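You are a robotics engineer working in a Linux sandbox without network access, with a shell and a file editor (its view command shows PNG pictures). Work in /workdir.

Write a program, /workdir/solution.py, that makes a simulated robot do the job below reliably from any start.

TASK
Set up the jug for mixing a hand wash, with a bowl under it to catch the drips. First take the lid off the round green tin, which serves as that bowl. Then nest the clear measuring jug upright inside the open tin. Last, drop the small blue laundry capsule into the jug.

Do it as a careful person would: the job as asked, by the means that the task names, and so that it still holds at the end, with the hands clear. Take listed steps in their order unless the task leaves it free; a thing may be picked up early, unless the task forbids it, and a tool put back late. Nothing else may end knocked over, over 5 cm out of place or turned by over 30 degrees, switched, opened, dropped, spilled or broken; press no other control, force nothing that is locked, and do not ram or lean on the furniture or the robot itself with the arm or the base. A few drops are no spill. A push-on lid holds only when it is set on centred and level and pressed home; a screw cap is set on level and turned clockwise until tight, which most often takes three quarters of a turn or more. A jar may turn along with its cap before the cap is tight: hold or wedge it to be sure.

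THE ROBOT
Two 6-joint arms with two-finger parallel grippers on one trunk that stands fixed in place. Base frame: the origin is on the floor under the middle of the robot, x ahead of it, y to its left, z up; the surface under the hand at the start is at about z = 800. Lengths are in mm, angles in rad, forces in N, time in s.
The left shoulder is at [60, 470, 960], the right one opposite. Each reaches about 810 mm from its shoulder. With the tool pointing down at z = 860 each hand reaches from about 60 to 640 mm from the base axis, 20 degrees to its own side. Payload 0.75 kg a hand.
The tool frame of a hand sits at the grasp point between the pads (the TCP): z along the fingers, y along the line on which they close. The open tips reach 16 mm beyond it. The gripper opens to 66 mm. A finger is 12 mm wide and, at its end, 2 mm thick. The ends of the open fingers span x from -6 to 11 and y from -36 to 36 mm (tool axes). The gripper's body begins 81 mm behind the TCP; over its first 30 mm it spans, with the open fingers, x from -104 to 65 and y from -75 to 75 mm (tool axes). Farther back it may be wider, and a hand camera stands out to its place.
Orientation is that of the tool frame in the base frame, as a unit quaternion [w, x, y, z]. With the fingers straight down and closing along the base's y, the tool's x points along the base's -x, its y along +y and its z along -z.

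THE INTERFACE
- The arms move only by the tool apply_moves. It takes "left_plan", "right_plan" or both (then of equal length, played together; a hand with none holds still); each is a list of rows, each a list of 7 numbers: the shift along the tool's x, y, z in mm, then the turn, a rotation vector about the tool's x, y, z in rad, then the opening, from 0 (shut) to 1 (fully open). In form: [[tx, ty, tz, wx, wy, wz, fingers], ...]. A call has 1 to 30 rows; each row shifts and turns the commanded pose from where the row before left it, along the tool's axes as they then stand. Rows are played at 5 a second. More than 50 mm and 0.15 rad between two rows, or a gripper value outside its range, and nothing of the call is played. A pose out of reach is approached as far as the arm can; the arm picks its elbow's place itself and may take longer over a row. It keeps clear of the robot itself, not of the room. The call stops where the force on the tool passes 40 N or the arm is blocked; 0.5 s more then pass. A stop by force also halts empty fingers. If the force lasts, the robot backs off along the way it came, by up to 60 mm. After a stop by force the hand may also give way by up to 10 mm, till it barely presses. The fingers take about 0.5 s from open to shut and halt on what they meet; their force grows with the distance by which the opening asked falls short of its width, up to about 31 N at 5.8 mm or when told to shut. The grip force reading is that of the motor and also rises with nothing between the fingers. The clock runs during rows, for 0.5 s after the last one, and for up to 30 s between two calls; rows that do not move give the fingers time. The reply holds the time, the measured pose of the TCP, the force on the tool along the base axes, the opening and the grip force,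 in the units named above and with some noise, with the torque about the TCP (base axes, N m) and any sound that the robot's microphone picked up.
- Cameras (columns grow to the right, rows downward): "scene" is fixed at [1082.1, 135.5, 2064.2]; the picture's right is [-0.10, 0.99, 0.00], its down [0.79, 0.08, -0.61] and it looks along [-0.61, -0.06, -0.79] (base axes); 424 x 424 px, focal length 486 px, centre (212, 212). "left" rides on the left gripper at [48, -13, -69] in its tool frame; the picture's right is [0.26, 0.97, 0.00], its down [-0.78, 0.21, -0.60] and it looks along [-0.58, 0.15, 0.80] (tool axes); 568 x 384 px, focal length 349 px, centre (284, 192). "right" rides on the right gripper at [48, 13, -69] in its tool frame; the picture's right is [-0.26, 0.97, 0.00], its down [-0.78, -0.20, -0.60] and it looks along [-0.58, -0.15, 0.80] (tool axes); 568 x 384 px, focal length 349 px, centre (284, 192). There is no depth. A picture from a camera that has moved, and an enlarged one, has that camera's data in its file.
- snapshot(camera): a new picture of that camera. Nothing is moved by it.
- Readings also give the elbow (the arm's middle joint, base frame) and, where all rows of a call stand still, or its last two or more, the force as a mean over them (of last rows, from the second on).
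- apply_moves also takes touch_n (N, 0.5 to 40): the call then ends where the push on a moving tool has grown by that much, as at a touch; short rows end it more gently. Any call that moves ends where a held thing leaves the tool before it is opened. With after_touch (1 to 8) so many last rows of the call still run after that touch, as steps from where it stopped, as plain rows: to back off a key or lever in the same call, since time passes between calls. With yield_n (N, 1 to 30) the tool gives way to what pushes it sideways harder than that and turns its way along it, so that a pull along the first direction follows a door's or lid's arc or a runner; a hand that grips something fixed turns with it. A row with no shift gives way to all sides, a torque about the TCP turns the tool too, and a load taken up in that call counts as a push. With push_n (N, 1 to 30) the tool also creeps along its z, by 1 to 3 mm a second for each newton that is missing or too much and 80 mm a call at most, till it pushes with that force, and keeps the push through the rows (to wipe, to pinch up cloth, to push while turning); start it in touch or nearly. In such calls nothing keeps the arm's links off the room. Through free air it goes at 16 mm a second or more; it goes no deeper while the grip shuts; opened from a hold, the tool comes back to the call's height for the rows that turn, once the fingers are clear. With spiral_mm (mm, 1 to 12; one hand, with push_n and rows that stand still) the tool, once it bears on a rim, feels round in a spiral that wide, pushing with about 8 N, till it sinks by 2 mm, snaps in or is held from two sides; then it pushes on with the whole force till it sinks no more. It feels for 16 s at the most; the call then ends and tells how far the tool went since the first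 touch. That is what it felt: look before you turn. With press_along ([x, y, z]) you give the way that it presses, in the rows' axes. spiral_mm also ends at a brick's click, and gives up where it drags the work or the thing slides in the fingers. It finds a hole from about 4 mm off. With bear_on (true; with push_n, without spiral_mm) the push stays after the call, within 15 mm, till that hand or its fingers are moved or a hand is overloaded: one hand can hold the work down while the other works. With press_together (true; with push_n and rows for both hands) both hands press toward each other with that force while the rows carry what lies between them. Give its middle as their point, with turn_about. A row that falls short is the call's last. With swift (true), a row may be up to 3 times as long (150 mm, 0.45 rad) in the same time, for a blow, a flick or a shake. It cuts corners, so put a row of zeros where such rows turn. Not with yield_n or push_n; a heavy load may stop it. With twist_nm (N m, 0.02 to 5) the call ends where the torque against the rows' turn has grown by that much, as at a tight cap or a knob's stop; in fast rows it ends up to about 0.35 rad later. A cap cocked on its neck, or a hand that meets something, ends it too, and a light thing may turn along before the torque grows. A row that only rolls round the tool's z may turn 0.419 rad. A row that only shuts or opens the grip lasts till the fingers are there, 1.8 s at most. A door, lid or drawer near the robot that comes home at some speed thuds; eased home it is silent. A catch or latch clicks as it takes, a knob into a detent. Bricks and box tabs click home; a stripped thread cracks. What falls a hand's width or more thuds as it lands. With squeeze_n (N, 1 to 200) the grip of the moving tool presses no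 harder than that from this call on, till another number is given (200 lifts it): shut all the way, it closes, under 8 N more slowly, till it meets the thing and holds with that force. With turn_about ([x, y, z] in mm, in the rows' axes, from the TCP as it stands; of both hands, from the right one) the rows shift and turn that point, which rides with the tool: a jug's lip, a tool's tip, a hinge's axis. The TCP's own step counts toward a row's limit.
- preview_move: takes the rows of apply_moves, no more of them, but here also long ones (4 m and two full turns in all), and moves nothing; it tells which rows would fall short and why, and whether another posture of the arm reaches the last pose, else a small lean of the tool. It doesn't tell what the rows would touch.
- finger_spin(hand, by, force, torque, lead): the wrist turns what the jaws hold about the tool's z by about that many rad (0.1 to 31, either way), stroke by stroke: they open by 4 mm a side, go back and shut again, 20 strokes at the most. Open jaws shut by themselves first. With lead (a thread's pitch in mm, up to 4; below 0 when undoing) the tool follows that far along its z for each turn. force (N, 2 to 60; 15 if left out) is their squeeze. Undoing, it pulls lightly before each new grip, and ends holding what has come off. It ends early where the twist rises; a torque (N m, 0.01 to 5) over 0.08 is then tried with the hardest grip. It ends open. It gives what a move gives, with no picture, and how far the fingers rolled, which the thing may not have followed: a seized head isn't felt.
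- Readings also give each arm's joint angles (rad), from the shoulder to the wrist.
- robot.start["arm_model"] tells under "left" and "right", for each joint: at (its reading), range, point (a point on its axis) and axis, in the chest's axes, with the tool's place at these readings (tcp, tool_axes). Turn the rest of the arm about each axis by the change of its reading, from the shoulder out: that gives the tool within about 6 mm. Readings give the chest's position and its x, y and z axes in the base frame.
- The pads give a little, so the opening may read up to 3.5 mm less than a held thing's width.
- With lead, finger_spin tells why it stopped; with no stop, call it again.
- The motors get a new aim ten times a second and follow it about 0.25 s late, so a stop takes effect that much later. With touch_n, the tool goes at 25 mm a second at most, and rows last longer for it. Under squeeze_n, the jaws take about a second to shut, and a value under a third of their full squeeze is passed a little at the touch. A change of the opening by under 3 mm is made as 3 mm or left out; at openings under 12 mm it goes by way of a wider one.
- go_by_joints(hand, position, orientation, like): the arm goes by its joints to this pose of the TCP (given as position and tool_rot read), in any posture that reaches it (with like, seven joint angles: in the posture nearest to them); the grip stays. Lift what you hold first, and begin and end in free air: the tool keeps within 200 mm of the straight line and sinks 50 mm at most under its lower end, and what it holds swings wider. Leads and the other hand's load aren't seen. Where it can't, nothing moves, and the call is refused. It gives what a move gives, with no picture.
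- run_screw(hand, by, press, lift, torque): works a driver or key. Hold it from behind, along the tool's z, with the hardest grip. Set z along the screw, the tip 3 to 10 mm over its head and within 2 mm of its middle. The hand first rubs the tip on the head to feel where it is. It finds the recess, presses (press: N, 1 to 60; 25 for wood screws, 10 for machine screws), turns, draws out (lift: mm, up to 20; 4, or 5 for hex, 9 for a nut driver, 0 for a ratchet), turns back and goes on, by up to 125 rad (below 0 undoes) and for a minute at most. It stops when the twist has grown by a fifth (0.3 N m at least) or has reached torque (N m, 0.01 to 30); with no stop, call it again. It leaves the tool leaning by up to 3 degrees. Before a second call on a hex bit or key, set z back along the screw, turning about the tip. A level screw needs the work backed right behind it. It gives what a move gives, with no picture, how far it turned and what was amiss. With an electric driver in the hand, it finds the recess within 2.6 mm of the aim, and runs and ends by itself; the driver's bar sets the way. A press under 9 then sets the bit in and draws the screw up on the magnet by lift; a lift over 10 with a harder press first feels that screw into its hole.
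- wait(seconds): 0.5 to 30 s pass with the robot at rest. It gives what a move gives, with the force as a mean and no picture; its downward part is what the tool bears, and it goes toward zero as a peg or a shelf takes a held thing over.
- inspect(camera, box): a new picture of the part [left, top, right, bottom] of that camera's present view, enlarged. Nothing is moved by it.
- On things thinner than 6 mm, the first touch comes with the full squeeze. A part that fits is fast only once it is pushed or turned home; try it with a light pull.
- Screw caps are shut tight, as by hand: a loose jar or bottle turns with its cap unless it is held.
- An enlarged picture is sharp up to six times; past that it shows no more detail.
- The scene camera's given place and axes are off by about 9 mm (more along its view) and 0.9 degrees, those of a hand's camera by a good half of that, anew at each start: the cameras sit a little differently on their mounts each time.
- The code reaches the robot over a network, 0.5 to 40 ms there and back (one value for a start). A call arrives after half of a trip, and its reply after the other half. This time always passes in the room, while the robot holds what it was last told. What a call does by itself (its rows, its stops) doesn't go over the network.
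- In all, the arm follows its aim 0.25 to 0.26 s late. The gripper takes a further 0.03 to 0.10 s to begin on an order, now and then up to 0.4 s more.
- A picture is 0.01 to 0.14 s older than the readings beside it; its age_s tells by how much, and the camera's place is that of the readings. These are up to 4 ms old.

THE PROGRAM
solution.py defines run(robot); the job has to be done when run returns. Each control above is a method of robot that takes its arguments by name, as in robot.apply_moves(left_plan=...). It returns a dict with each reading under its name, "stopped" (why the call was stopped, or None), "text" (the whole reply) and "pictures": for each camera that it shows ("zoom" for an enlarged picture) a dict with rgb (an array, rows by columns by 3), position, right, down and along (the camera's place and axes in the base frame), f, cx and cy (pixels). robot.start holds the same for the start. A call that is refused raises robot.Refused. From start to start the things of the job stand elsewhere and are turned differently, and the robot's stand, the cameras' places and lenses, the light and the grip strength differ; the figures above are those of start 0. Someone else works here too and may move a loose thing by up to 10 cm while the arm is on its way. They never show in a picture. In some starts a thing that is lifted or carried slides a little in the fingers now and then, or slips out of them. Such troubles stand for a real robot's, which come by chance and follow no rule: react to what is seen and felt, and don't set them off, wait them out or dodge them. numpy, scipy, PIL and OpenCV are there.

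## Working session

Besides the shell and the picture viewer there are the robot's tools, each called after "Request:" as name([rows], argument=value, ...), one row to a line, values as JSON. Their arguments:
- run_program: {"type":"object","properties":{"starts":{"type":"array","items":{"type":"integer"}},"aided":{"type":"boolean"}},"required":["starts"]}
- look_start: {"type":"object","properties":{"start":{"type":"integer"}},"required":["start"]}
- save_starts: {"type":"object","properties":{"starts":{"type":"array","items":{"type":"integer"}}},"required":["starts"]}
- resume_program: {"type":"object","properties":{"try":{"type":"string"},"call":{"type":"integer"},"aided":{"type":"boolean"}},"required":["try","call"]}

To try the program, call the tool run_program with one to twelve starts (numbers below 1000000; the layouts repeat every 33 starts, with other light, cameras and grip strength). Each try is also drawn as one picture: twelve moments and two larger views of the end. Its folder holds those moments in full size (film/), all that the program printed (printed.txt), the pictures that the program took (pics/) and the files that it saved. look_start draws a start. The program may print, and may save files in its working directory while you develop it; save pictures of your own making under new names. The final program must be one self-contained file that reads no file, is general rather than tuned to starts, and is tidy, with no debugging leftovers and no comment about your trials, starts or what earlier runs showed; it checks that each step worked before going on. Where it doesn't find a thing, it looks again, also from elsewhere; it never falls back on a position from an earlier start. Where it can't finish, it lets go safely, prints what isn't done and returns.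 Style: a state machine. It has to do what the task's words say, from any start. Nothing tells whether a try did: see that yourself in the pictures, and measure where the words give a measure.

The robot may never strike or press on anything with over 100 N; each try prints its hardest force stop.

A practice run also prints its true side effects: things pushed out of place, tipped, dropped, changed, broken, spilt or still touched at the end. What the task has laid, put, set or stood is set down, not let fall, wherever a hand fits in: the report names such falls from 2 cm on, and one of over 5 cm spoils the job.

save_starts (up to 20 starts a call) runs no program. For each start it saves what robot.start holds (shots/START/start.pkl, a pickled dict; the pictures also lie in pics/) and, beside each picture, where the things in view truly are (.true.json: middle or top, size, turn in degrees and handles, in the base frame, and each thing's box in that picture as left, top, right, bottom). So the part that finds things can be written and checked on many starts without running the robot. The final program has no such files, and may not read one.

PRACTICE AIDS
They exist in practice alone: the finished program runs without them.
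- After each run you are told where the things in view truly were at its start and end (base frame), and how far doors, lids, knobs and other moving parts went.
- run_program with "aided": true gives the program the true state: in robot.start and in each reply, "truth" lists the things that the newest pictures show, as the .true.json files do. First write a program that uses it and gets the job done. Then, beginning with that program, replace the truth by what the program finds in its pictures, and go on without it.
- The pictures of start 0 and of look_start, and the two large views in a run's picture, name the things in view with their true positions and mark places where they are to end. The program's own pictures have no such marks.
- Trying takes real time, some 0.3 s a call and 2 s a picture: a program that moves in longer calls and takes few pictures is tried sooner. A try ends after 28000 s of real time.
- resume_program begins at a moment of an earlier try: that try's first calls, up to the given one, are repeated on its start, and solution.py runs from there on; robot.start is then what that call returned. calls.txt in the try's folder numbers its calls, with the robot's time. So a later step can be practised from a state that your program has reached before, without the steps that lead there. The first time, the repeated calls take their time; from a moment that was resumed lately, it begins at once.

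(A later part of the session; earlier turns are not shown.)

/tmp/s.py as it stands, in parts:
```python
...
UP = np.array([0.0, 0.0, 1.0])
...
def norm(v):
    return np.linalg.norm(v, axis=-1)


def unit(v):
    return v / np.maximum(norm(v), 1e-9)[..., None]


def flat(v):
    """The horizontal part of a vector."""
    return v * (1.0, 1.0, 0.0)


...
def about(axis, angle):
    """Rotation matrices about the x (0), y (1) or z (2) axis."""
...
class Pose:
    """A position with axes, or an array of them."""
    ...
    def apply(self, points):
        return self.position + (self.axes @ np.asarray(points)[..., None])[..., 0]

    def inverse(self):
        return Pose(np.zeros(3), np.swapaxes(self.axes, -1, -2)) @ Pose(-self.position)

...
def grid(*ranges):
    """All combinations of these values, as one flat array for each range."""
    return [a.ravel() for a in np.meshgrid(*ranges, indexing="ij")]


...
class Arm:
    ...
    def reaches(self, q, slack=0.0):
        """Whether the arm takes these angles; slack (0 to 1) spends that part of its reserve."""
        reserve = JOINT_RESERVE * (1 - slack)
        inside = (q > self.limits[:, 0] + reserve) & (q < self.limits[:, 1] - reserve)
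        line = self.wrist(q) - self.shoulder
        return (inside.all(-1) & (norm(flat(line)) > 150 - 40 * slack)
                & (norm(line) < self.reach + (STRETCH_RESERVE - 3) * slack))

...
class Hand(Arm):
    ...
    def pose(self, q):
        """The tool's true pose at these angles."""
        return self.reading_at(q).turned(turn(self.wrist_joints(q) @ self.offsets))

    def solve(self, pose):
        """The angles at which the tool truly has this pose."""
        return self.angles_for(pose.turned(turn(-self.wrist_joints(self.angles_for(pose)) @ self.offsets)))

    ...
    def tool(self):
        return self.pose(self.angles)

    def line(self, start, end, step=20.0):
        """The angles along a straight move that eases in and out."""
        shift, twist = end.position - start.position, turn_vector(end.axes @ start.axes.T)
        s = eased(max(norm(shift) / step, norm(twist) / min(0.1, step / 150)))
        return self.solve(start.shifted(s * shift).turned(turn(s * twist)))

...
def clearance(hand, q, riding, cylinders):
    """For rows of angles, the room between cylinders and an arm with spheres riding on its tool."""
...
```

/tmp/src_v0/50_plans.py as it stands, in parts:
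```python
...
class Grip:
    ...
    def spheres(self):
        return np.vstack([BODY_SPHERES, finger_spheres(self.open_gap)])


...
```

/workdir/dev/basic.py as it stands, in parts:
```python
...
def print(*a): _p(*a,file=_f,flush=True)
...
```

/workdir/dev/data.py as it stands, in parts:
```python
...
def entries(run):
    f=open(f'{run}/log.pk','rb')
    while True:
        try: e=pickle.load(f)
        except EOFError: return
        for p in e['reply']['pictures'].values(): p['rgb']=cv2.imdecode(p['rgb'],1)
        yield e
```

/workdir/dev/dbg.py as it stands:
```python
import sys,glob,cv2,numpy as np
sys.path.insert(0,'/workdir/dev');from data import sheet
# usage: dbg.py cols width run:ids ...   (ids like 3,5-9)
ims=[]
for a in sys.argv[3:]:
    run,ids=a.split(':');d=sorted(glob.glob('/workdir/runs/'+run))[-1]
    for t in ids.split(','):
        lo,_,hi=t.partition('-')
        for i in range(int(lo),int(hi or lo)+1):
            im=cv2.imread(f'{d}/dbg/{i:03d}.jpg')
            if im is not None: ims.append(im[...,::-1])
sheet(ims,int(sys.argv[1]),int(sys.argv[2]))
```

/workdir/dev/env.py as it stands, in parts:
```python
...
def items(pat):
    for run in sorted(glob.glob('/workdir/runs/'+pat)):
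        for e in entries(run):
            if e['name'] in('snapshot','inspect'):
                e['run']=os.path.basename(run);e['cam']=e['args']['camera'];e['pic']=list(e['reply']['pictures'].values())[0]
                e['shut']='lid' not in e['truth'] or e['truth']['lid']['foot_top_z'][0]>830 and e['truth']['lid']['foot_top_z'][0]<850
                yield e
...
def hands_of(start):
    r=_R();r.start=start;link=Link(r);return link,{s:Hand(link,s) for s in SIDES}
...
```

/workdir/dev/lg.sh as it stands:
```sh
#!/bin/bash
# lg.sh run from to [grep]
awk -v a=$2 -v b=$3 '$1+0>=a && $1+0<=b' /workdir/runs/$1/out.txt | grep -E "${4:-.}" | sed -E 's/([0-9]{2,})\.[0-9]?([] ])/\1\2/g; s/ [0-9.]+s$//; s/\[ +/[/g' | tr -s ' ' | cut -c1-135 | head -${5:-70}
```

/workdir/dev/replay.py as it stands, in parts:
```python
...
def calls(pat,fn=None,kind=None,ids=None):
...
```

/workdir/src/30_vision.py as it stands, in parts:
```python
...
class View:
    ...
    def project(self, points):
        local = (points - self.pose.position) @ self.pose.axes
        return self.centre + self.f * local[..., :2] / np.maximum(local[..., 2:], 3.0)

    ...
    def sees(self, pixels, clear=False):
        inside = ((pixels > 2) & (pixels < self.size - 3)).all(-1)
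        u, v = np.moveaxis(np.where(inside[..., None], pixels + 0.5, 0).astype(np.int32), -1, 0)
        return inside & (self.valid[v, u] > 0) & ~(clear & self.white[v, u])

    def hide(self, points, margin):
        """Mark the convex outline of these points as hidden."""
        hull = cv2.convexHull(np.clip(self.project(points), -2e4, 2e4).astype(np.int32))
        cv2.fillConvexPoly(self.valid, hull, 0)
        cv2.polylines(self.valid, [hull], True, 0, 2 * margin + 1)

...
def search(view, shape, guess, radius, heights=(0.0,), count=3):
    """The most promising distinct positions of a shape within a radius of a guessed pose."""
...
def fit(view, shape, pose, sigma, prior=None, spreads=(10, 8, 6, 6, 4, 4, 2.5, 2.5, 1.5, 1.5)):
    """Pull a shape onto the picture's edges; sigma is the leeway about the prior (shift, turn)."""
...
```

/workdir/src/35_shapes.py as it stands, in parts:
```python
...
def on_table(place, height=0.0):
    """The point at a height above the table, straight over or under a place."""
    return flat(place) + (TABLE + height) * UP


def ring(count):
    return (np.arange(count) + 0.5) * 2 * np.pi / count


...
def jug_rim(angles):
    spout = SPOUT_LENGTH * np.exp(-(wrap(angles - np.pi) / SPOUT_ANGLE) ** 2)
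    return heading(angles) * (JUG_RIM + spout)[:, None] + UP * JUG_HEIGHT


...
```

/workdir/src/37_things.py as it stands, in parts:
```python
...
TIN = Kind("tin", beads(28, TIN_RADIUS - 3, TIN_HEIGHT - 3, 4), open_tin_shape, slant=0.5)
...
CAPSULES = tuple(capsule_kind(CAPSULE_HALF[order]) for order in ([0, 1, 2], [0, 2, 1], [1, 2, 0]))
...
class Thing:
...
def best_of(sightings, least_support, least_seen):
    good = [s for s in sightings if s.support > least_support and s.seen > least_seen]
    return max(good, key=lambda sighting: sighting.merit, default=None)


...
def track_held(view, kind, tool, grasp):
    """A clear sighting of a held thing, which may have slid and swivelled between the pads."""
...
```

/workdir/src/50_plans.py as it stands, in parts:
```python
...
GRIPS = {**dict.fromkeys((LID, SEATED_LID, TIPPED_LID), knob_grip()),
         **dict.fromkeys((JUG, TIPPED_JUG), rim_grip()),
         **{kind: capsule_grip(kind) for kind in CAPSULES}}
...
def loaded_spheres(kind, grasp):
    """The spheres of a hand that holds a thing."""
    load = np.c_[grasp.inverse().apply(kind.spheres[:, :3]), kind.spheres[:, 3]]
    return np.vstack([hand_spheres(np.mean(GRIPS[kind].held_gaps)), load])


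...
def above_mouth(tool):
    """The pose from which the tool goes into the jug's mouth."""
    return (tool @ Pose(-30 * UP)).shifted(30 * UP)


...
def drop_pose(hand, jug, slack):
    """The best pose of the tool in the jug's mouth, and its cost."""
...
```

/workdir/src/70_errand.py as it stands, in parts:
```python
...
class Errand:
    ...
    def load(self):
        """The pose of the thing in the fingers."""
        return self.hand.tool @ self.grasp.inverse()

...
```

```bash
cd /workdir && dev/lg.sh 027_start306 0 999 'PRINT|PLAN|tin0' 90; dev/lg.sh 027_start306 66 90 '' 40
```

```text
22 PLAN put_aside lid right cost 0.5 lean -0.30 az -98 goal [380 -180 800] q [0.9 0.9 1. 0.2 1. 2.6] offs [0. 0. 0.]
56 #17 locate tin0 ok 0.84/1.00 [377 7.7 796] tilt 1.0 yaw 0 err [7.1 -4.3 -3.7]
56 #18 track tin0 ok 0.84/1.00 [376 8.2 796] tilt 0.8 yaw -0 err [6.5 -3.8 -3.7]
61 PLAN put_aside capsule right cost 11 lean -0.75 az -146 goal [470 -360 800] q [0.6 1.3 0.6 0.8 1.2 1.6] offs [-0.4 -1.6 -1.2]
65 PRINT RELAY: the right arm is at the end of its reach
72 #27 locate tin0 ok 0.84/0.97 [377 9.3 797] tilt 1.0 yaw 0 err [7.9 -2.7 -2.7]
72 #28 track tin0 ok 0.84/0.97 [377 9.3 797] tilt 0.7 yaw -0 err [7.1 -2.7 -2.9]
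77 PLAN nest jug left cost 0.2 lean -0.32 az 65 goal [377 9.3 804 ] q [-0.5 0.3 1.8 -0.3 0.9 -1.9] offs [1.3 -1.2 -0.5]
95 #42 track tin0 ok 0.62/0.28 [368 14 813] tilt 7.6 yaw -0 err [-2. 2.6 13]
97 #44 track tin0 ok 0.62/0.26 [357 14 824] tilt 4.4 yaw -0 err [-12 2.5 24]
99 #46 track tin0 ok 0.46/0.26 [344 17 817] tilt 3.4 yaw -0 err [-25 5.9 17]
101 #48 track tin0 ok 0.46/0.26 [331 16 815] tilt 4.6 yaw -0 err [-38 4.9 15]
103 #50 track tin0 ok 0.45/0.25 [319 16 828] tilt 3.5 yaw -0 err [-50 4.7 28]
105 #52 track tin0 NO 0.43/0.27 [307 25 817 ] tilt 5.0 yaw -0 err [-62 13 17 ]
105 #53 locate tin0 NO 0.70/0.15 [375 16 799] tilt 1.4 yaw -0 err [5.7 4. -0.8]
105 PRINT NEST_JUG: the tin is not under the jug
121 #57 locate tin0 ok 0.83/1.00 [378 10 798] tilt 1.0 yaw 0 err [8.1 -1.7 -1.4]
121 #58 track tin0 ok 0.83/1.00 [376 10 797] tilt 0.7 yaw 0 err [6.8 -1.8 -2.2]
126 PLAN nest jug left cost 0.2 lean -0.32 az 65 goal [376 10 804 ] q [-0.4 0.3 1.8 -0.3 0.9 -1.9] offs [1.3 -1.2 -0.4]
144 #72 track tin0 ok 0.69/0.31 [374 17 798] tilt 0.2 yaw 0 err [4. 5.8 -1.4]
146 #74 track tin0 ok 0.69/0.27 [363 18 816] tilt 3.7 yaw 0 err [-6.2 6.8 16]
148 #76 track tin0 ok 0.58/0.26 [356 17 827] tilt 4.9 yaw 0 err [-13 5. 27]
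150 #78 track tin0 NO 0.39/0.27 [344 18 811] tilt 4.0 yaw 0 err [-26 6. 11]
150 #79 locate tin0 NO 0.40/0.29 [343 18 811] tilt 4.0 yaw 0 err [-26 6.5 11]
150 PRINT NEST_JUG: the tin is not under the jug
166 #83 locate tin0 ok 0.81/1.00 [375 10 797] tilt 0.6 yaw -0 err [5.8 -1.6 -2.6]
166 #84 track tin0 ok 0.81/1.00 [375 10 797] tilt 0.5 yaw 0 err [5.1 -1.9 -2.7]
171 PLAN nest jug left cost 0.6 lean -0.50 az -106 goal [375 10 804 ] q [-0.2 0.6 1.3 -0.6 1.1 -1.8] offs [1.3 -1.2 -0.4]
189 #98 track tin0 ok 0.63/0.42 [370 16 796] tilt 0.5 yaw 0 err [0.9 4.9 -3.4]
191 #100 track tin0 ok 0.69/0.43 [370 16 796] tilt 0.6 yaw 0 err [0.7 4.9 -3.3]
193 #102 track tin0 ok 0.75/0.48 [370 16 797] tilt 0.6 yaw 0 err [0.8 4.6 -2.5]
212 #107 locate tin0 ok 0.80/1.00 [375 9.6 797] tilt 0.6 yaw -0 err [5.1 -2.4 -2.5]
212 #108 track tin0 ok 0.80/1.00 [374 9.7 797] tilt 0.5 yaw 0 err [4.5 -2.3 -2.6]
214 PLAN drop capsule left cost 4.4 lean -0.60 az 11 goal [373 14 927] q [-0.6 1.2 0.7 -0.6 1.1 -1.7] offs [1. -1.1 -0.6]
229 PRINT DROP_CAPSULE: the jug is no longer where it was
248 #120 locate tin0 ok 0.81/0.95 [374 10 797] tilt 0.3 yaw 0 err [4.1 -1.8 -2.8]
248 #121 track tin0 ok 0.82/0.95 [373 10 797] tilt 0.2 yaw 0 err [3.8 -1.9 -2.7]
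250 PLAN drop capsule left cost 4.2 lean -0.60 az 0 goal [373 14 927] q [-0.6 1.2 0.7 -0.6 1.1 -1.7] offs [1. -1.1 -0.6]
265 PRINT DROP_CAPSULE: the jug is no longer where it was
284 #133 locate tin0 ok 0.80/0.95 [374 10 797 ] tilt 0.4 yaw -0 err [4.3 -2. -3. ]
284 #134 track tin0 ok 0.80/0.95 [373 10 797 ] tilt 0.3 yaw 0 err [3.9 -2. -3. ]
286 PLAN drop capsule left cost 4.2 lean -0.60 az 0 goal [373 14 927] q [-0.6 1.2 0.7 -0.6 1.1 -1.7] offs [1. -1.1 -0.6]
311 #146 locate tin0 ok 0.81/0.96 [374 10 797] tilt 0.4 yaw -0 err [4. -1.9 -2.7]
311 #147 track tin0 ok 0.81/0.96 [373 10 797] tilt 0.3 yaw -0 err [3.7 -1.8 -2.7]
66 grip 72 66 [498 -13 872]
68 grip 66 66 [490 -18 923]
68 STATE SURVEY t=119
69 fly r [384 -186 1056] miss [1.5 -0. 0.5] q [0.5 0.3 1.3 0.5 1.3 1.6]
70 #25 locate lid46 NONE
70 #26 locate lid0 ok 0.91/1.00 [391 -180 800] tilt 0.1 yaw 0 err [2.8 -3. 0.9]
71 fly r [310 -102 1022] miss [0.2 -0. 2. ] q [0.7 0.4 1.4 0.7 1.2 0.5]
72 #27 locate tin0 ok 0.84/0.97 [377 9.3 797] tilt 1.0 yaw 0 err [7.9 -2.7 -2.7]
72 #28 track tin0 ok 0.84/0.97 [377 9.3 797] tilt 0.7 yaw -0 err [7.1 -2.7 -2.9]
72 #29 locate_nested jug0 NO 0.25/0.57 [369 -15 806] tilt 2.1 yaw 115 err [-78 -267 6.2]
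73 fly r [279 -499 1150] miss [0.5 1. 0.3] q [-0.1 -0.2 1.5 0. 1.9 -0.1]
74 fly l [453 251 1070 ] miss [0.1 0.5 2.1] q [-0.3 0.7 0.8 -0.5 1.9 -1. ]
75 #30 locate jug0 ok 0.97/0.93 [449 253 803] tilt 0.3 yaw 119 err [1. 1.9 3.4]
76 fly l [497 57 1068] miss [0.2 1.2 0.7] q [-0.6 0.8 0.6 -0.4 1.3 -2.1]
77 #31 locate capsule0 ok 0.95/1.00 [514 44 796] tilt 0.0 yaw 71 err [4. 5.1 -3.8]
77 #32 locate capsule0 ok 0.68/1.00 [506 47 785 ] tilt 0.6 yaw 70 err [-3.7 8. -15 ]
77 #33 locate capsule0 ok 0.67/1.00 [510 34 779] tilt 0.5 yaw 162 err [0.5 -4.7 -20]
77 STATE NEST_JUG t=140
77 PLAN nest jug left cost 0.2 lean -0.32 az 65 goal [377 9.3 804 ] q [-0.5 0.3 1.8 -0.3 0.9 -1.9] offs [1.3 -1.2 -0.5]
78 fly l [393 250 992] miss [1.4 -1.7 0.3] q [-0.5 0.2 1.6 -0.3 1.1 -2. ]
79 grip 44 44 [394 249 992]
80 #34 track jug0 ok 0.89/0.50 [449 253 801] tilt 0.2 yaw 119 err [1.7 1.9 1.2]
81 move l [392 249 972] miss [0.9 0.4 2.1] F [2.7 -0.3 6.9] gap 44 str 411
82 #35 track jug0 ok 0.88/0.47 [449 253 801] tilt 0.1 yaw 119 err [1. 1.3 1.6]
83 move l [392 248 926] miss [0.2 -0.7 0.7] F [3.4 -0.3 6. ] gap 44 str 390
84 #36 track jug0 ok 0.97/0.26 [449 253 800] tilt 0.3 yaw 120 err [1.6 1.5 0.5]
85 move l [392 249 914] miss [-1.3 -1.3 0.1] F [2.8 -2.1 6.3] gap 44 str 383
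86 #37 track jug0 ok 0.97/0.21 [449 252 800] tilt 0.3 yaw 119 err [1.7 1. 0.1]
87 grip 0.0 5.5 [391 248 913]
88 move l [391 248 931] miss [1.1 0.3 -3.3] F [0. -0.3 -11] gap 5.5 str 391
89 #38 track_held jug0 ok 0.74/0.23 [449 254 818] tilt 0.5 yaw 118 err [3. 0.2 5.8]
90 move l [393 248 1004] miss [0.2 0.3 -0.7] F [0.6 -1.4 -10] gap 5.5 str 429
```

```bash
cd /workdir && dev/lg.sh 027_start306 214 300 'jug0|PRINT|PLAN' 40;  dev/lg.sh 027_start306 91 97; python3 dev/dbg.py 3 560 '027_start306:40,42,44,72,74,53,117,130,143'
```

```text
214 PLAN drop capsule left cost 4.4 lean -0.60 az 11 goal [373 14 927] q [-0.6 1.2 0.7 -0.6 1.1 -1.7] offs [1. -1.1 -0.6]
229 #117 track jug0 NO 0.97/0.10 [372 16 807] tilt 1.1 yaw 126 err [4.3 3. 3.1]
229 PRINT DROP_CAPSULE: the jug is no longer where it was
248 #122 locate_nested jug0 ok 0.94/0.53 [374 10 803] tilt 0.7 yaw 126 err [5.9 -2.9 -0.4]
250 PLAN drop capsule left cost 4.2 lean -0.60 az 0 goal [373 14 927] q [-0.6 1.2 0.7 -0.6 1.1 -1.7] offs [1. -1.1 -0.6]
265 #130 track jug0 NO 0.96/0.10 [374 16 808] tilt 1.2 yaw 126 err [5.7 3. 4.6]
265 PRINT DROP_CAPSULE: the jug is no longer where it was
284 #135 locate_nested jug0 ok 0.94/0.51 [374 10 803] tilt 0.8 yaw 126 err [6.2 -3.1 -0.6]
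286 PLAN drop capsule left cost 4.2 lean -0.60 az 0 goal [373 14 927] q [-0.6 1.2 0.7 -0.6 1.1 -1.7] offs [1. -1.1 -0.6]
91 #39 track_held jug0 ok 0.84/0.23 [449 253 892] tilt 0.6 yaw 117 err [2.6 0.3 3.9]
92 move l [359 141 1006] miss [1.8 0.1 0.5] F [-11 11 -6.7] gap 5.5 str 462
93 #40 track_held jug0 ok 0.83/0.25 [418 142 894] tilt 0.4 yaw 114 err [3.5 1.7 3.7]
94 move l [320 13 1007] miss [0.5 1.1 -0.2] F [-11 16 -7.7] gap 5.5 str 528
95 #41 track_held jug0 ok 0.96/0.18 [377 12 893 ] tilt 0.9 yaw 110 err [4.5 4.4 2. ]
95 #42 track tin0 ok 0.62/0.28 [368 14 813] tilt 7.6 yaw -0 err [-2. 2.6 13]
96 move l [310 21 1009 ] miss [0.8 -1.1 -5.8] F [13 -20 3. ] gap 5.5 str 517
97 #43 track_held jug0 ok 0.94/0.18 [367 16 890] tilt 0.4 yaw 109 err [4.4 4. 2.7]
97 #44 track tin0 ok 0.62/0.26 [357 14 824] tilt 4.4 yaw -0 err [-12 2.5 24]
```

View /workdir/v/a.png

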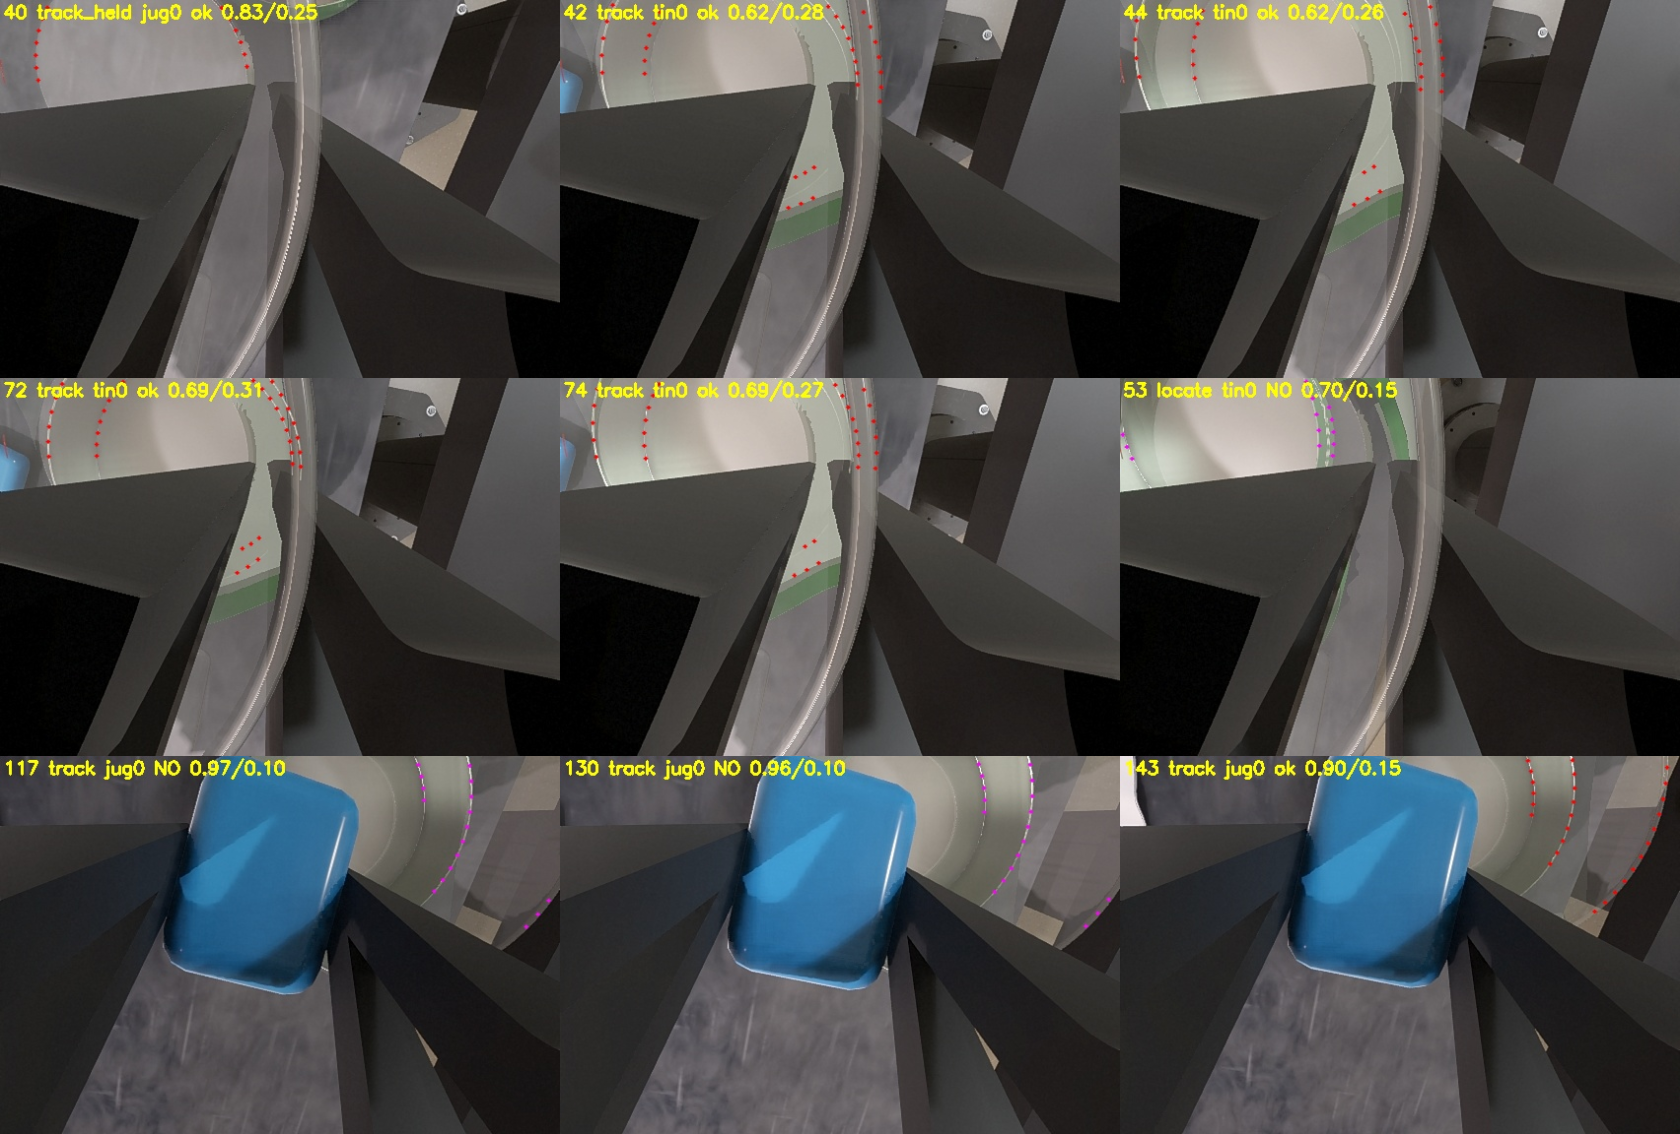

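```bash
cd /workdir/dev && cat > t_tin.py <<'E'
from replay import *
import re
def hide_rim(view,load,w):
    view=copy(view); view.valid=view.valid.copy()
    rim=jug_rim(ring(48))
    for a,b in zip(rim,np.roll(rim,1,0)):
        view.hide(load.apply(np.array([p+s*w*unit(flat(p))+dz*UP for p in (a,b) for s in (-1,1) for dz in (-3,1)])),2)
    return view
def trk(view,thing,radius,tilt,zs,hs):
    kind=thing.kind
    guesses=[thing.pose]+search(view,kind.shape,thing.pose,radius,hs,count=2)
    ss=[fit(view,kind.shape,p,[30,30,zs,tilt,tilt,1e-4],thing.pose) for p in guesses]
    return best_of([s for s in ss if norm(s.pose.position-thing.position)<radius],0,0.02)
R=[]
for pat in sys.argv[2:]:
  for run in sorted(glob.glob('/workdir/runs/'+pat)):
    if not os.path.exists(run+'/out.txt'): continue
    L=open(run+'/out.txt').read()
    pairs=[(int(a),int(b)) for a,b in re.findall(r'#(\d+) track_held jug0.*\n.*#(\d+) track tin0',L)]
    if not pairs: continue
    C={int(id.split(':')[1]):(v,a,e) for id,v,fn,a,e in calls(os.path.basename(run),ids={i for p in pairs for i in p})}
    prev=-9
    for i,j in pairs:
        v,a,e=C[j]; _,(kind,tool,grasp),_=C[i]
        if i-prev>3: first=a[0]
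        prev=i
        s=track_held(v,kind,tool,grasp); load=s.pose if s else tool@grasp.inverse()
        t=e['truth']['mending tin']; T=np.array([*t['centre'][:2],800])
        level=Thing(TIN,Pose(on_table(first.position)))
        h=hide_rim(v,load,3.5); H5=np.linspace(-15,15,5)
        V=dict(old=trk(v,a[0],50,.04,10,H5),lvl=trk(v,level,50,.04,10,H5),hid=trk(h,level,50,.04,10,H5),stiff=trk(v,level,50,.01,2,(-4,2,8)),both=trk(h,level,50,.01,2,(-4,2,8)),mid=trk(h,level,50,.015,5,H5))
        R.append((os.path.basename(run)+':%d'%j,{k:np.r_[s.support,s.seen,s.pose.apply((0,0,60))-T-(0,0,60),np.degrees(s.pose.tilt)] if s else np.zeros(6) for k,s in V.items()}))
        if '306' in run and j in (42,72,98): cv2.imwrite(f'/tmp/m{j}.png',(v.rgb*(0.5+0.5*h.valid[...,None]))[...,::-1].astype(np.uint8))
pickle.dump(R,open(sys.argv[1],'wb')); print(len(R))
E
(python3 t_tin.py /tmp/t1.pk '018*' '019*' '020*' '027*' '022*' & python3 t_tin.py /tmp/t2.pk '023*' '024*' '025*'; wait) 2>&1 | tail
cat > /tmp/an2.py <<'E'
import pickle,numpy as np
np.set_printoptions(precision=0,suppress=True,linewidth=200)
R=pickle.load(open('/tmp/t1.pk','rb'))+pickle.load(open('/tmp/t2.pk','rb'))
runs=np.array([i.split(':')[0] for i,_ in R])
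for k in R[0][1]:
    r=np.array([x[k] for _,x in R]); ok=(r[:,0]>.43)&(r[:,1]>.12)
    d=np.zeros(len(r))
    for u in set(runs):
        m=runs==u; d[m]=np.linalg.norm(r[m,2:4]-np.median(np.array([x[kk][2:4] for (_,x),mm in zip(R,m) if mm for kk in ('hid','both','mid','stiff')]),0),axis=1)
    print(k,'ok',ok.sum(),'/',len(r),'sup %.2f min %.2f'%(r[:,0].mean(),r[:,0].min()),'seen min %.2f'%r[:,1].min(),'dev rms %.1f'%np.sqrt((d[ok]**2).mean()),'n>5',(d[ok]>5).sum(),'max %.0f'%d[ok].max(),'z',np.percentile(r[ok,4],[0,5,50,95,100]),'tilt max %.1f'%r[ok,5].max(),[R[i][0].replace('_start','/') for i in np.nonzero(~ok|(d>5))[0]][:12])
E
python3 /tmp/an2.py
```

```text
Still running in the background as job /tmp/bash_jobs.1000/eb038f4fd24a (pid 4134).
```

```bash
cat /tmp/bash_jobs.1000/eb038f4fd24a/stdout; cd /workdir; python3 -c "
import cv2,numpy as np
cv2.imwrite('v/a.png',np.hstack([cv2.imread(f'/tmp/m{j}.png') for j in (42,72,98)]))"; for r in runs/0{18,19,20,22,23,24,25}*; do awk '/PLAN drop/{f=1} /PLAN (nest|put)/{f=0} f&&/track jug0/{print $6}' $r/out.txt; done | cut -d/ -f2 | sort | tr '\n' ' '
```

```text
120
128
old ok 244 / 248 sup 0.70 min 0.26 seen min 0.18 dev rms 5.8 n>5 11 max 56 z [-24.  -7.  -1.   6.  28.] tilt max 7.6 ['019/149:30', '027/306:42', '027/306:44', '027/306:46', '027/306:48', '027/306:50', '027/306:52', '027/306:74', '027/306:76', '027/306:78', '022/173:225', '024/222:36']
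lvl ok 243 / 248 sup 0.71 min 0.21 seen min 0.11 dev rms 2.5 n>5 7 max 22 z [-27.  -7.  -2.   6.  20.] tilt max 7.3 ['018/140:32', '019/149:34', '019/149:36', '019/149:38', '027/306:42', '027/306:46', '027/306:48', '027/306:50', '022/173:225', '024/222:36', '024/222:38', '025/255:32']
hid ok 241 / 248 sup 0.72 min 0.36 seen min 0.08 dev rms 3.6 n>5 12 max 27 z [-35.  -7.  -1.   6.  30.] tilt max 6.6 ['018/124:50', '018/140:34', '019/147:36', '019/149:30', '027/306:44', '027/306:46', '027/306:48', '027/306:50', '027/306:72', '027/306:74', '027/306:78', '022/167:69']
stiff ok 242 / 248 sup 0.70 min 0.19 seen min 0.11 dev rms 1.0 n>5 1 max 5 z [-7. -6. -1.  5.  9.] tilt max 0.7 ['019/149:38', '027/306:46', '027/306:48', '027/306:50', '027/306:78', '022/173:225', '024/222:38']
both ok 237 / 248 sup 0.72 min 0.28 seen min 0.07 dev rms 2.0 n>5 1 max 25 z [-7. -6. -1.  4.  5.] tilt max 0.8 ['019/147:36', '027/306:42', '027/306:44', '027/306:46', '027/306:48', '027/306:50', '027/306:72', '027/306:74', '027/306:78', '022/173:225', '023/172:89', '024/222:38']
mid ok 241 / 248 sup 0.72 min 0.35 seen min 0.06 dev rms 2.6 n>5 8 max 27 z [-10.  -7.  -1.   5.  27.] tilt max 1.4 ['018/140:34', '019/147:36', '027/306:46', '027/306:48', '027/306:50', '027/306:72', '027/306:74', '027/306:78', '022/167:69', '022/167:77', '022/173:225', '023/172:89']
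0.12 0.12 0.17 0.18 0.20 0.20 0.22 0.22 0.23 0.23 0.23 0.24 0.24 0.25 0.25 0.26 0.27 0.27 0.27 0.28 0.29 0.29 0.29 0.29 0.29 0.29 0.29 0.30 0.30 0.31 0.31 0.31 0.31 0.32 0.32 0.32 0.33 0.33 0.33 0.34 0.34 0.35 0.35 0.36 0.36 0.36 0.36 0.36 0.36 0.36 0.37 0.37 0.38 0.38 0.38 0.39 0.39 0.40 0.40 0.41 0.41 0.42 0.43 0.47 0.48 0.49 
```

View /workdir/v/a.png

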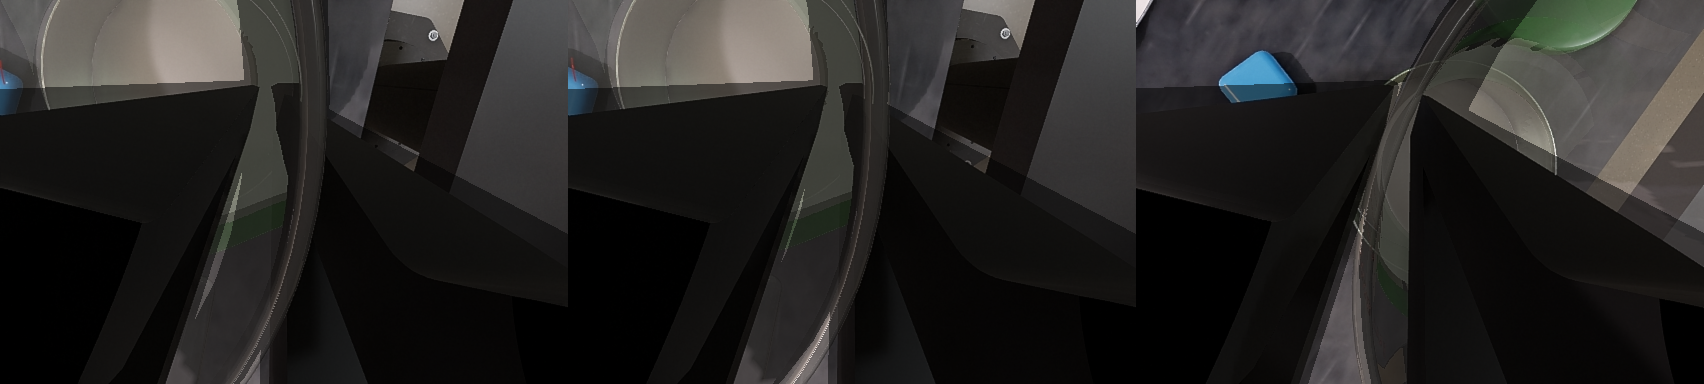

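```bash
cd /workdir/dev && cat env.py ed.py | head -60; head -30 t_job.py
```

```text
import sys,glob,pickle,json,time,os
sys.path.insert(0,'/workdir/dev')
from data import *
for _f in sorted(glob.glob('/workdir/src/*.py')): exec(compile(open(_f).read(),_f,'exec'))
np.set_printoptions(precision=1,suppress=True,linewidth=200)
def tool_of(state,h):
    q=state[h+'_tool_rot'];return Pose(np.array(state[h+'_position']),Rotation.from_quat(q[1:]+q[:1]).as_matrix())
def true_pose(t):
    y=np.radians(t['yaw']);p=np.array([*t['centre'][:2],t['foot_top_z'][0]])
    if t['name']=='measuring jug': p=p-14*heading(y)
    return Pose(p,about(2,y))
def items(pat):
    for run in sorted(glob.glob('/workdir/runs/'+pat)):
        for e in entries(run):
            if e['name'] in('snapshot','inspect'):
                e['run']=os.path.basename(run);e['cam']=e['args']['camera'];e['pic']=list(e['reply']['pictures'].values())[0]
                e['shut']='lid' not in e['truth'] or e['truth']['lid']['foot_top_z'][0]>830 and e['truth']['lid']['foot_top_z'][0]<850
                yield e
def draw(view,shape,pose,text='',im=None,col=(255,0,0)):
    im=lab(view.rgb,text) if im is None else im
    for c in shape(pose.inverse().apply(view.pose.position)):
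        _,px,n=trace(view,c,pose.position,pose.axes);w=c.weight*np.ones(len(px));s=view.sees(px)
        for p,a,b in zip(px,w,s):
            if a>0 and abs(p).max()<3000: cv2.circle(im,(int(p[0]*8),int(p[1]*8)),10,col if b else (0,0,255),-1,cv2.LINE_AA,3)
    return im
def crop(im,view,P,mm,size=256):
    u=view.project(P);k=size/(2*mm*view.scale(P));return cv2.warpAffine(im,np.array([[k,0,size/2-k*u[0]],[0,k,size/2-k*u[1]]]),(size,size),flags=cv2.INTER_AREA)
class _R: pass
def hands_of(start):
    r=_R();r.start=start;link=Link(r);return link,{s:Hand(link,s) for s in SIDES}
def hviews(pat):
    """entries with calibrated hand views"""
    for run in sorted(glob.glob('/workdir/runs/'+pat)):
        link,H=hands_of(next(entries(run))['reply'])
        for e in items(os.path.basename(run)):
            link.readings=e['state']
            if e['cam']=='scene': e['view']=View(e['pic'])
            else:
                h=e['hand']=H[e['cam']]
                link.picture=lambda c:e['pic']
                if e['tag']=='fingers': assert h.calibrate()
                e['view']=h.look()
            e['H']=H
            yield e
def shade(im,view):
    im=im.copy();c,_=cv2.findContours(1-view.valid,cv2.RETR_LIST,cv2.CHAIN_APPROX_NONE);cv2.drawContours(im,c,-1,(0,120,255),1);return im
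def shot(s):
    st=pickle.load(open(f'/workdir/shots/{s}/start.pkl','rb'));tr={}
    for f in glob.glob(f'/workdir/shots/{s}/pics/*.true.json'):
        t=json.load(open(f));tr.update({t['name']:t for t in (t if isinstance(t,list) else t['things'])})
    return st,{n:true_pose(t) for n,t in tr.items() if 'yaw' in t}
def show(p):
    if not p: return '      ---      '
    T=p.thing.pose@p.grasp;q=p.hand.solve(T)
    return f"{p.hand.side[0]} c{p.cost:4.1f} l{np.arcsin(-T.axes[2,0]):5.2f} az{np.degrees(bearing(p.grasp.position)):4.0f} q5 {q[5]:4.1f}"
def sub(f,a,b,n=1):
    f='/workdir/src/'+f+'.py' if '/' not in f else f
    s=open(f).read(); assert s.count(a)>=1,(f,a); open(f,'w').write(s.replace(a,b) if n==0 else s.replace(a,b,n))
def cut(f,a,b,new):
    f='/workdir/src/'+f+'.py' if '/' not in f else f
"""plan-level simulation of the whole job: python3 t_job.py seeds [layouts]"""
from env import *
import env
def sim(s,seed):
    rng=np.random.default_rng(seed*100+s);st,P=shot(s);r=env._R();r.start=st;job=Job(r);b=job.bench
    for h in b.hands: h.offsets=rng.normal(0,1,3)*(.035,.02,.05)*(seed>0)
    T=P['mending tin'].position;J=P['measuring jug'];C=P['laundry capsule']
    b.things=dict(lid=Thing(SEATED_LID,Pose(T+46*UP)),tin=Thing(TIN,Pose(T)),jug=Thing(JUG,J),capsule=Thing(CAPSULES[0],C))
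    b.front=min(T[0]-TIN_RADIUS,J.position[0]-JUG_FOOT);spool=T+(100,400,0)
    dx=P['chevron reflector'].position[0]-504 if 'chevron reflector' in P else 50
    cl=(CELLS[...,0]>570+dx)|(norm(flat(CELLS-spool))<30)|(abs(CELLS[...,1])>540)
    if 'chevron reflector' in P: cl|=norm(flat(CELLS-P['chevron reflector'].position))<45
    b.floor_plan=lambda:(~cl,cl)
    log=[];moved=[seed==0]
    def carry(plan,act):
        n=plan.thing.kind.name
        if not moved[0] and n!='lid' and rng.random()<.5:
            for _ in range(50):
                t=Thing(plan.thing.kind,plan.thing.pose.shifted(rng.uniform(50,100)*heading(rng.uniform(0,7))))
                if 270+dx-30<t.position[0]<550+dx and np.isfinite(crowding(t.kind,b.cylinders(but=n),t.pose[None]))[0] and all(norm(flat(t.position-o.position))>80 for k,o in b.things.items() if k!=n):
                    b.things[n]=t;moved[0]=True;log.append('(%s->%d,%d)'%(n[:3],*t.position[:2]));return State.SURVEY
        log.append('%s:%s%s%.1f'%(act.__name__[:4],n[:3],plan.hand.side[0].upper(),plan.cost)+('@%d,%d'%tuple(plan.goal.position[:2]) if act is Errand.put_aside else ''))
        b.things[n]=Thing(LID if n=='lid' else plan.thing.kind,plan.goal.shifted(rng.normal(0,5,3)*(1,1,0)))
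        if n=='lid' or act is not Errand.put_aside: job.done[job.undone[0]]=True
        return State.SURVEY
    job.carry_out=carry;state=State.SURVEY;t=time.time()
    try:
        for _ in range(30):
            if not job.undone: break
            state=job.undone[0] if state is State.SURVEY else getattr(job,state.name.lower())()
```

```bash
cd /workdir/dev && cat > t_view.py <<'E'
from replay import *
import re
def vp(hand, view, tool, jug, riding,xs,ys,zs,ps,rs=(0.,)):
    view = copy(view)
    *shifts,pitch,roll=grid(xs,ys,zs,ps,rs); shifts=np.stack(shifts,-1)
    poses = tool @ Pose(shifts, about(1,pitch)@about(0,roll))
    rims = jug.pose.apply(np.vstack([jug_rim(ring(28)), TIN.spheres[:, :3]]))
    q = hand.solve(poses)
    costs = 0.002 * norm(shifts) + 0.2*abs(pitch)+0.2*abs(roll)+ ~hand.reaches(q) + 2 * (clearance(hand, q, riding, jug.cylinders) < 32)
    seen=[]
    for i in range(len(costs)):
        view.pose = poses[i] @ hand.mount
        seen.append(view.sees(view.project(rims)).mean())
    i=np.argmin(costs-seen); path=hand.line(poses[i],above_mouth(tool),10)
    return [100*seen[i],clearance(hand,path,riding,jug.cylinders).min(),100*abs(np.diff(path,axis=0)).max(),*shifts[i],100*pitch[i],100*roll[i]]
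A=[]
for run in sorted(glob.glob('/workdir/runs/02[2457]*')):
    L=open(run+'/out.txt').read()
    m=re.search(r'PLAN drop capsule (\w+).*offs \[(.*)\](?:\n(?!.*PLAN).*)*?#(\d+) track jug0',L)
    if not m: continue
    link,H=hands_of(next(entries(run))['reply']); h=H[m[1]]; h.offsets=np.radians(np.array(m[2].split(),float))
    id,v,fn,a,e=next(calls(os.path.basename(run),ids={int(m[3])}))
    jug=a[0]; tool,c=drop_pose(h,jug,0)
    if not np.isfinite(c): tool,c=drop_pose(h,jug,.5)
    riding=loaded_spheres(CAPSULES[0],GRIPS[CAPSULES[0]].grasps[5])
    o=[vp(h,v,tool,jug,riding,(-10.,20,50,80),(-70.,-45,45,70),(-65.,-90,-120),(0.,)),
       vp(h,v,tool,jug,riding,(-10.,20,50,80),(-70.,-45,45,70),(-65.,-90,-120),(-.25,0,.25)),
       vp(h,v,tool,jug,riding,(-40,-10.,20,50,80),(-70.,-35,0,35,70),(-65.,-90,-120),(-.25,0,.25),(-.25,0,.25))]
    A.append(o)
    if o[0][0]<25: print(id,*[np.array(x).astype(int) for x in o])
A=np.array(A);print(A[...,:3].min(0),A[...,:3].mean(0),A[...,:3].max(0))
E
python3 t_view.py | tr -s ' '
```

```text
027_start306:117 [ 17 33 2 -10 -45 -65 0 0] [ 17 33 2 -10 -45 -65 0 0] [ 35 44 2 80 0 -65 25 0]
[[17.9 27.7 1.7]
 [17.9 27.7 1.8]
 [28.6 28. 1.9]] [[38.6 41.5 3.1]
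 [39.1 41.6 3.3]
 [40.7 43.1 4.4]] [[58.9 49.5 6.1]
 [58.9 49.5 6.5]
 [57.1 50.2 6.9]]
```

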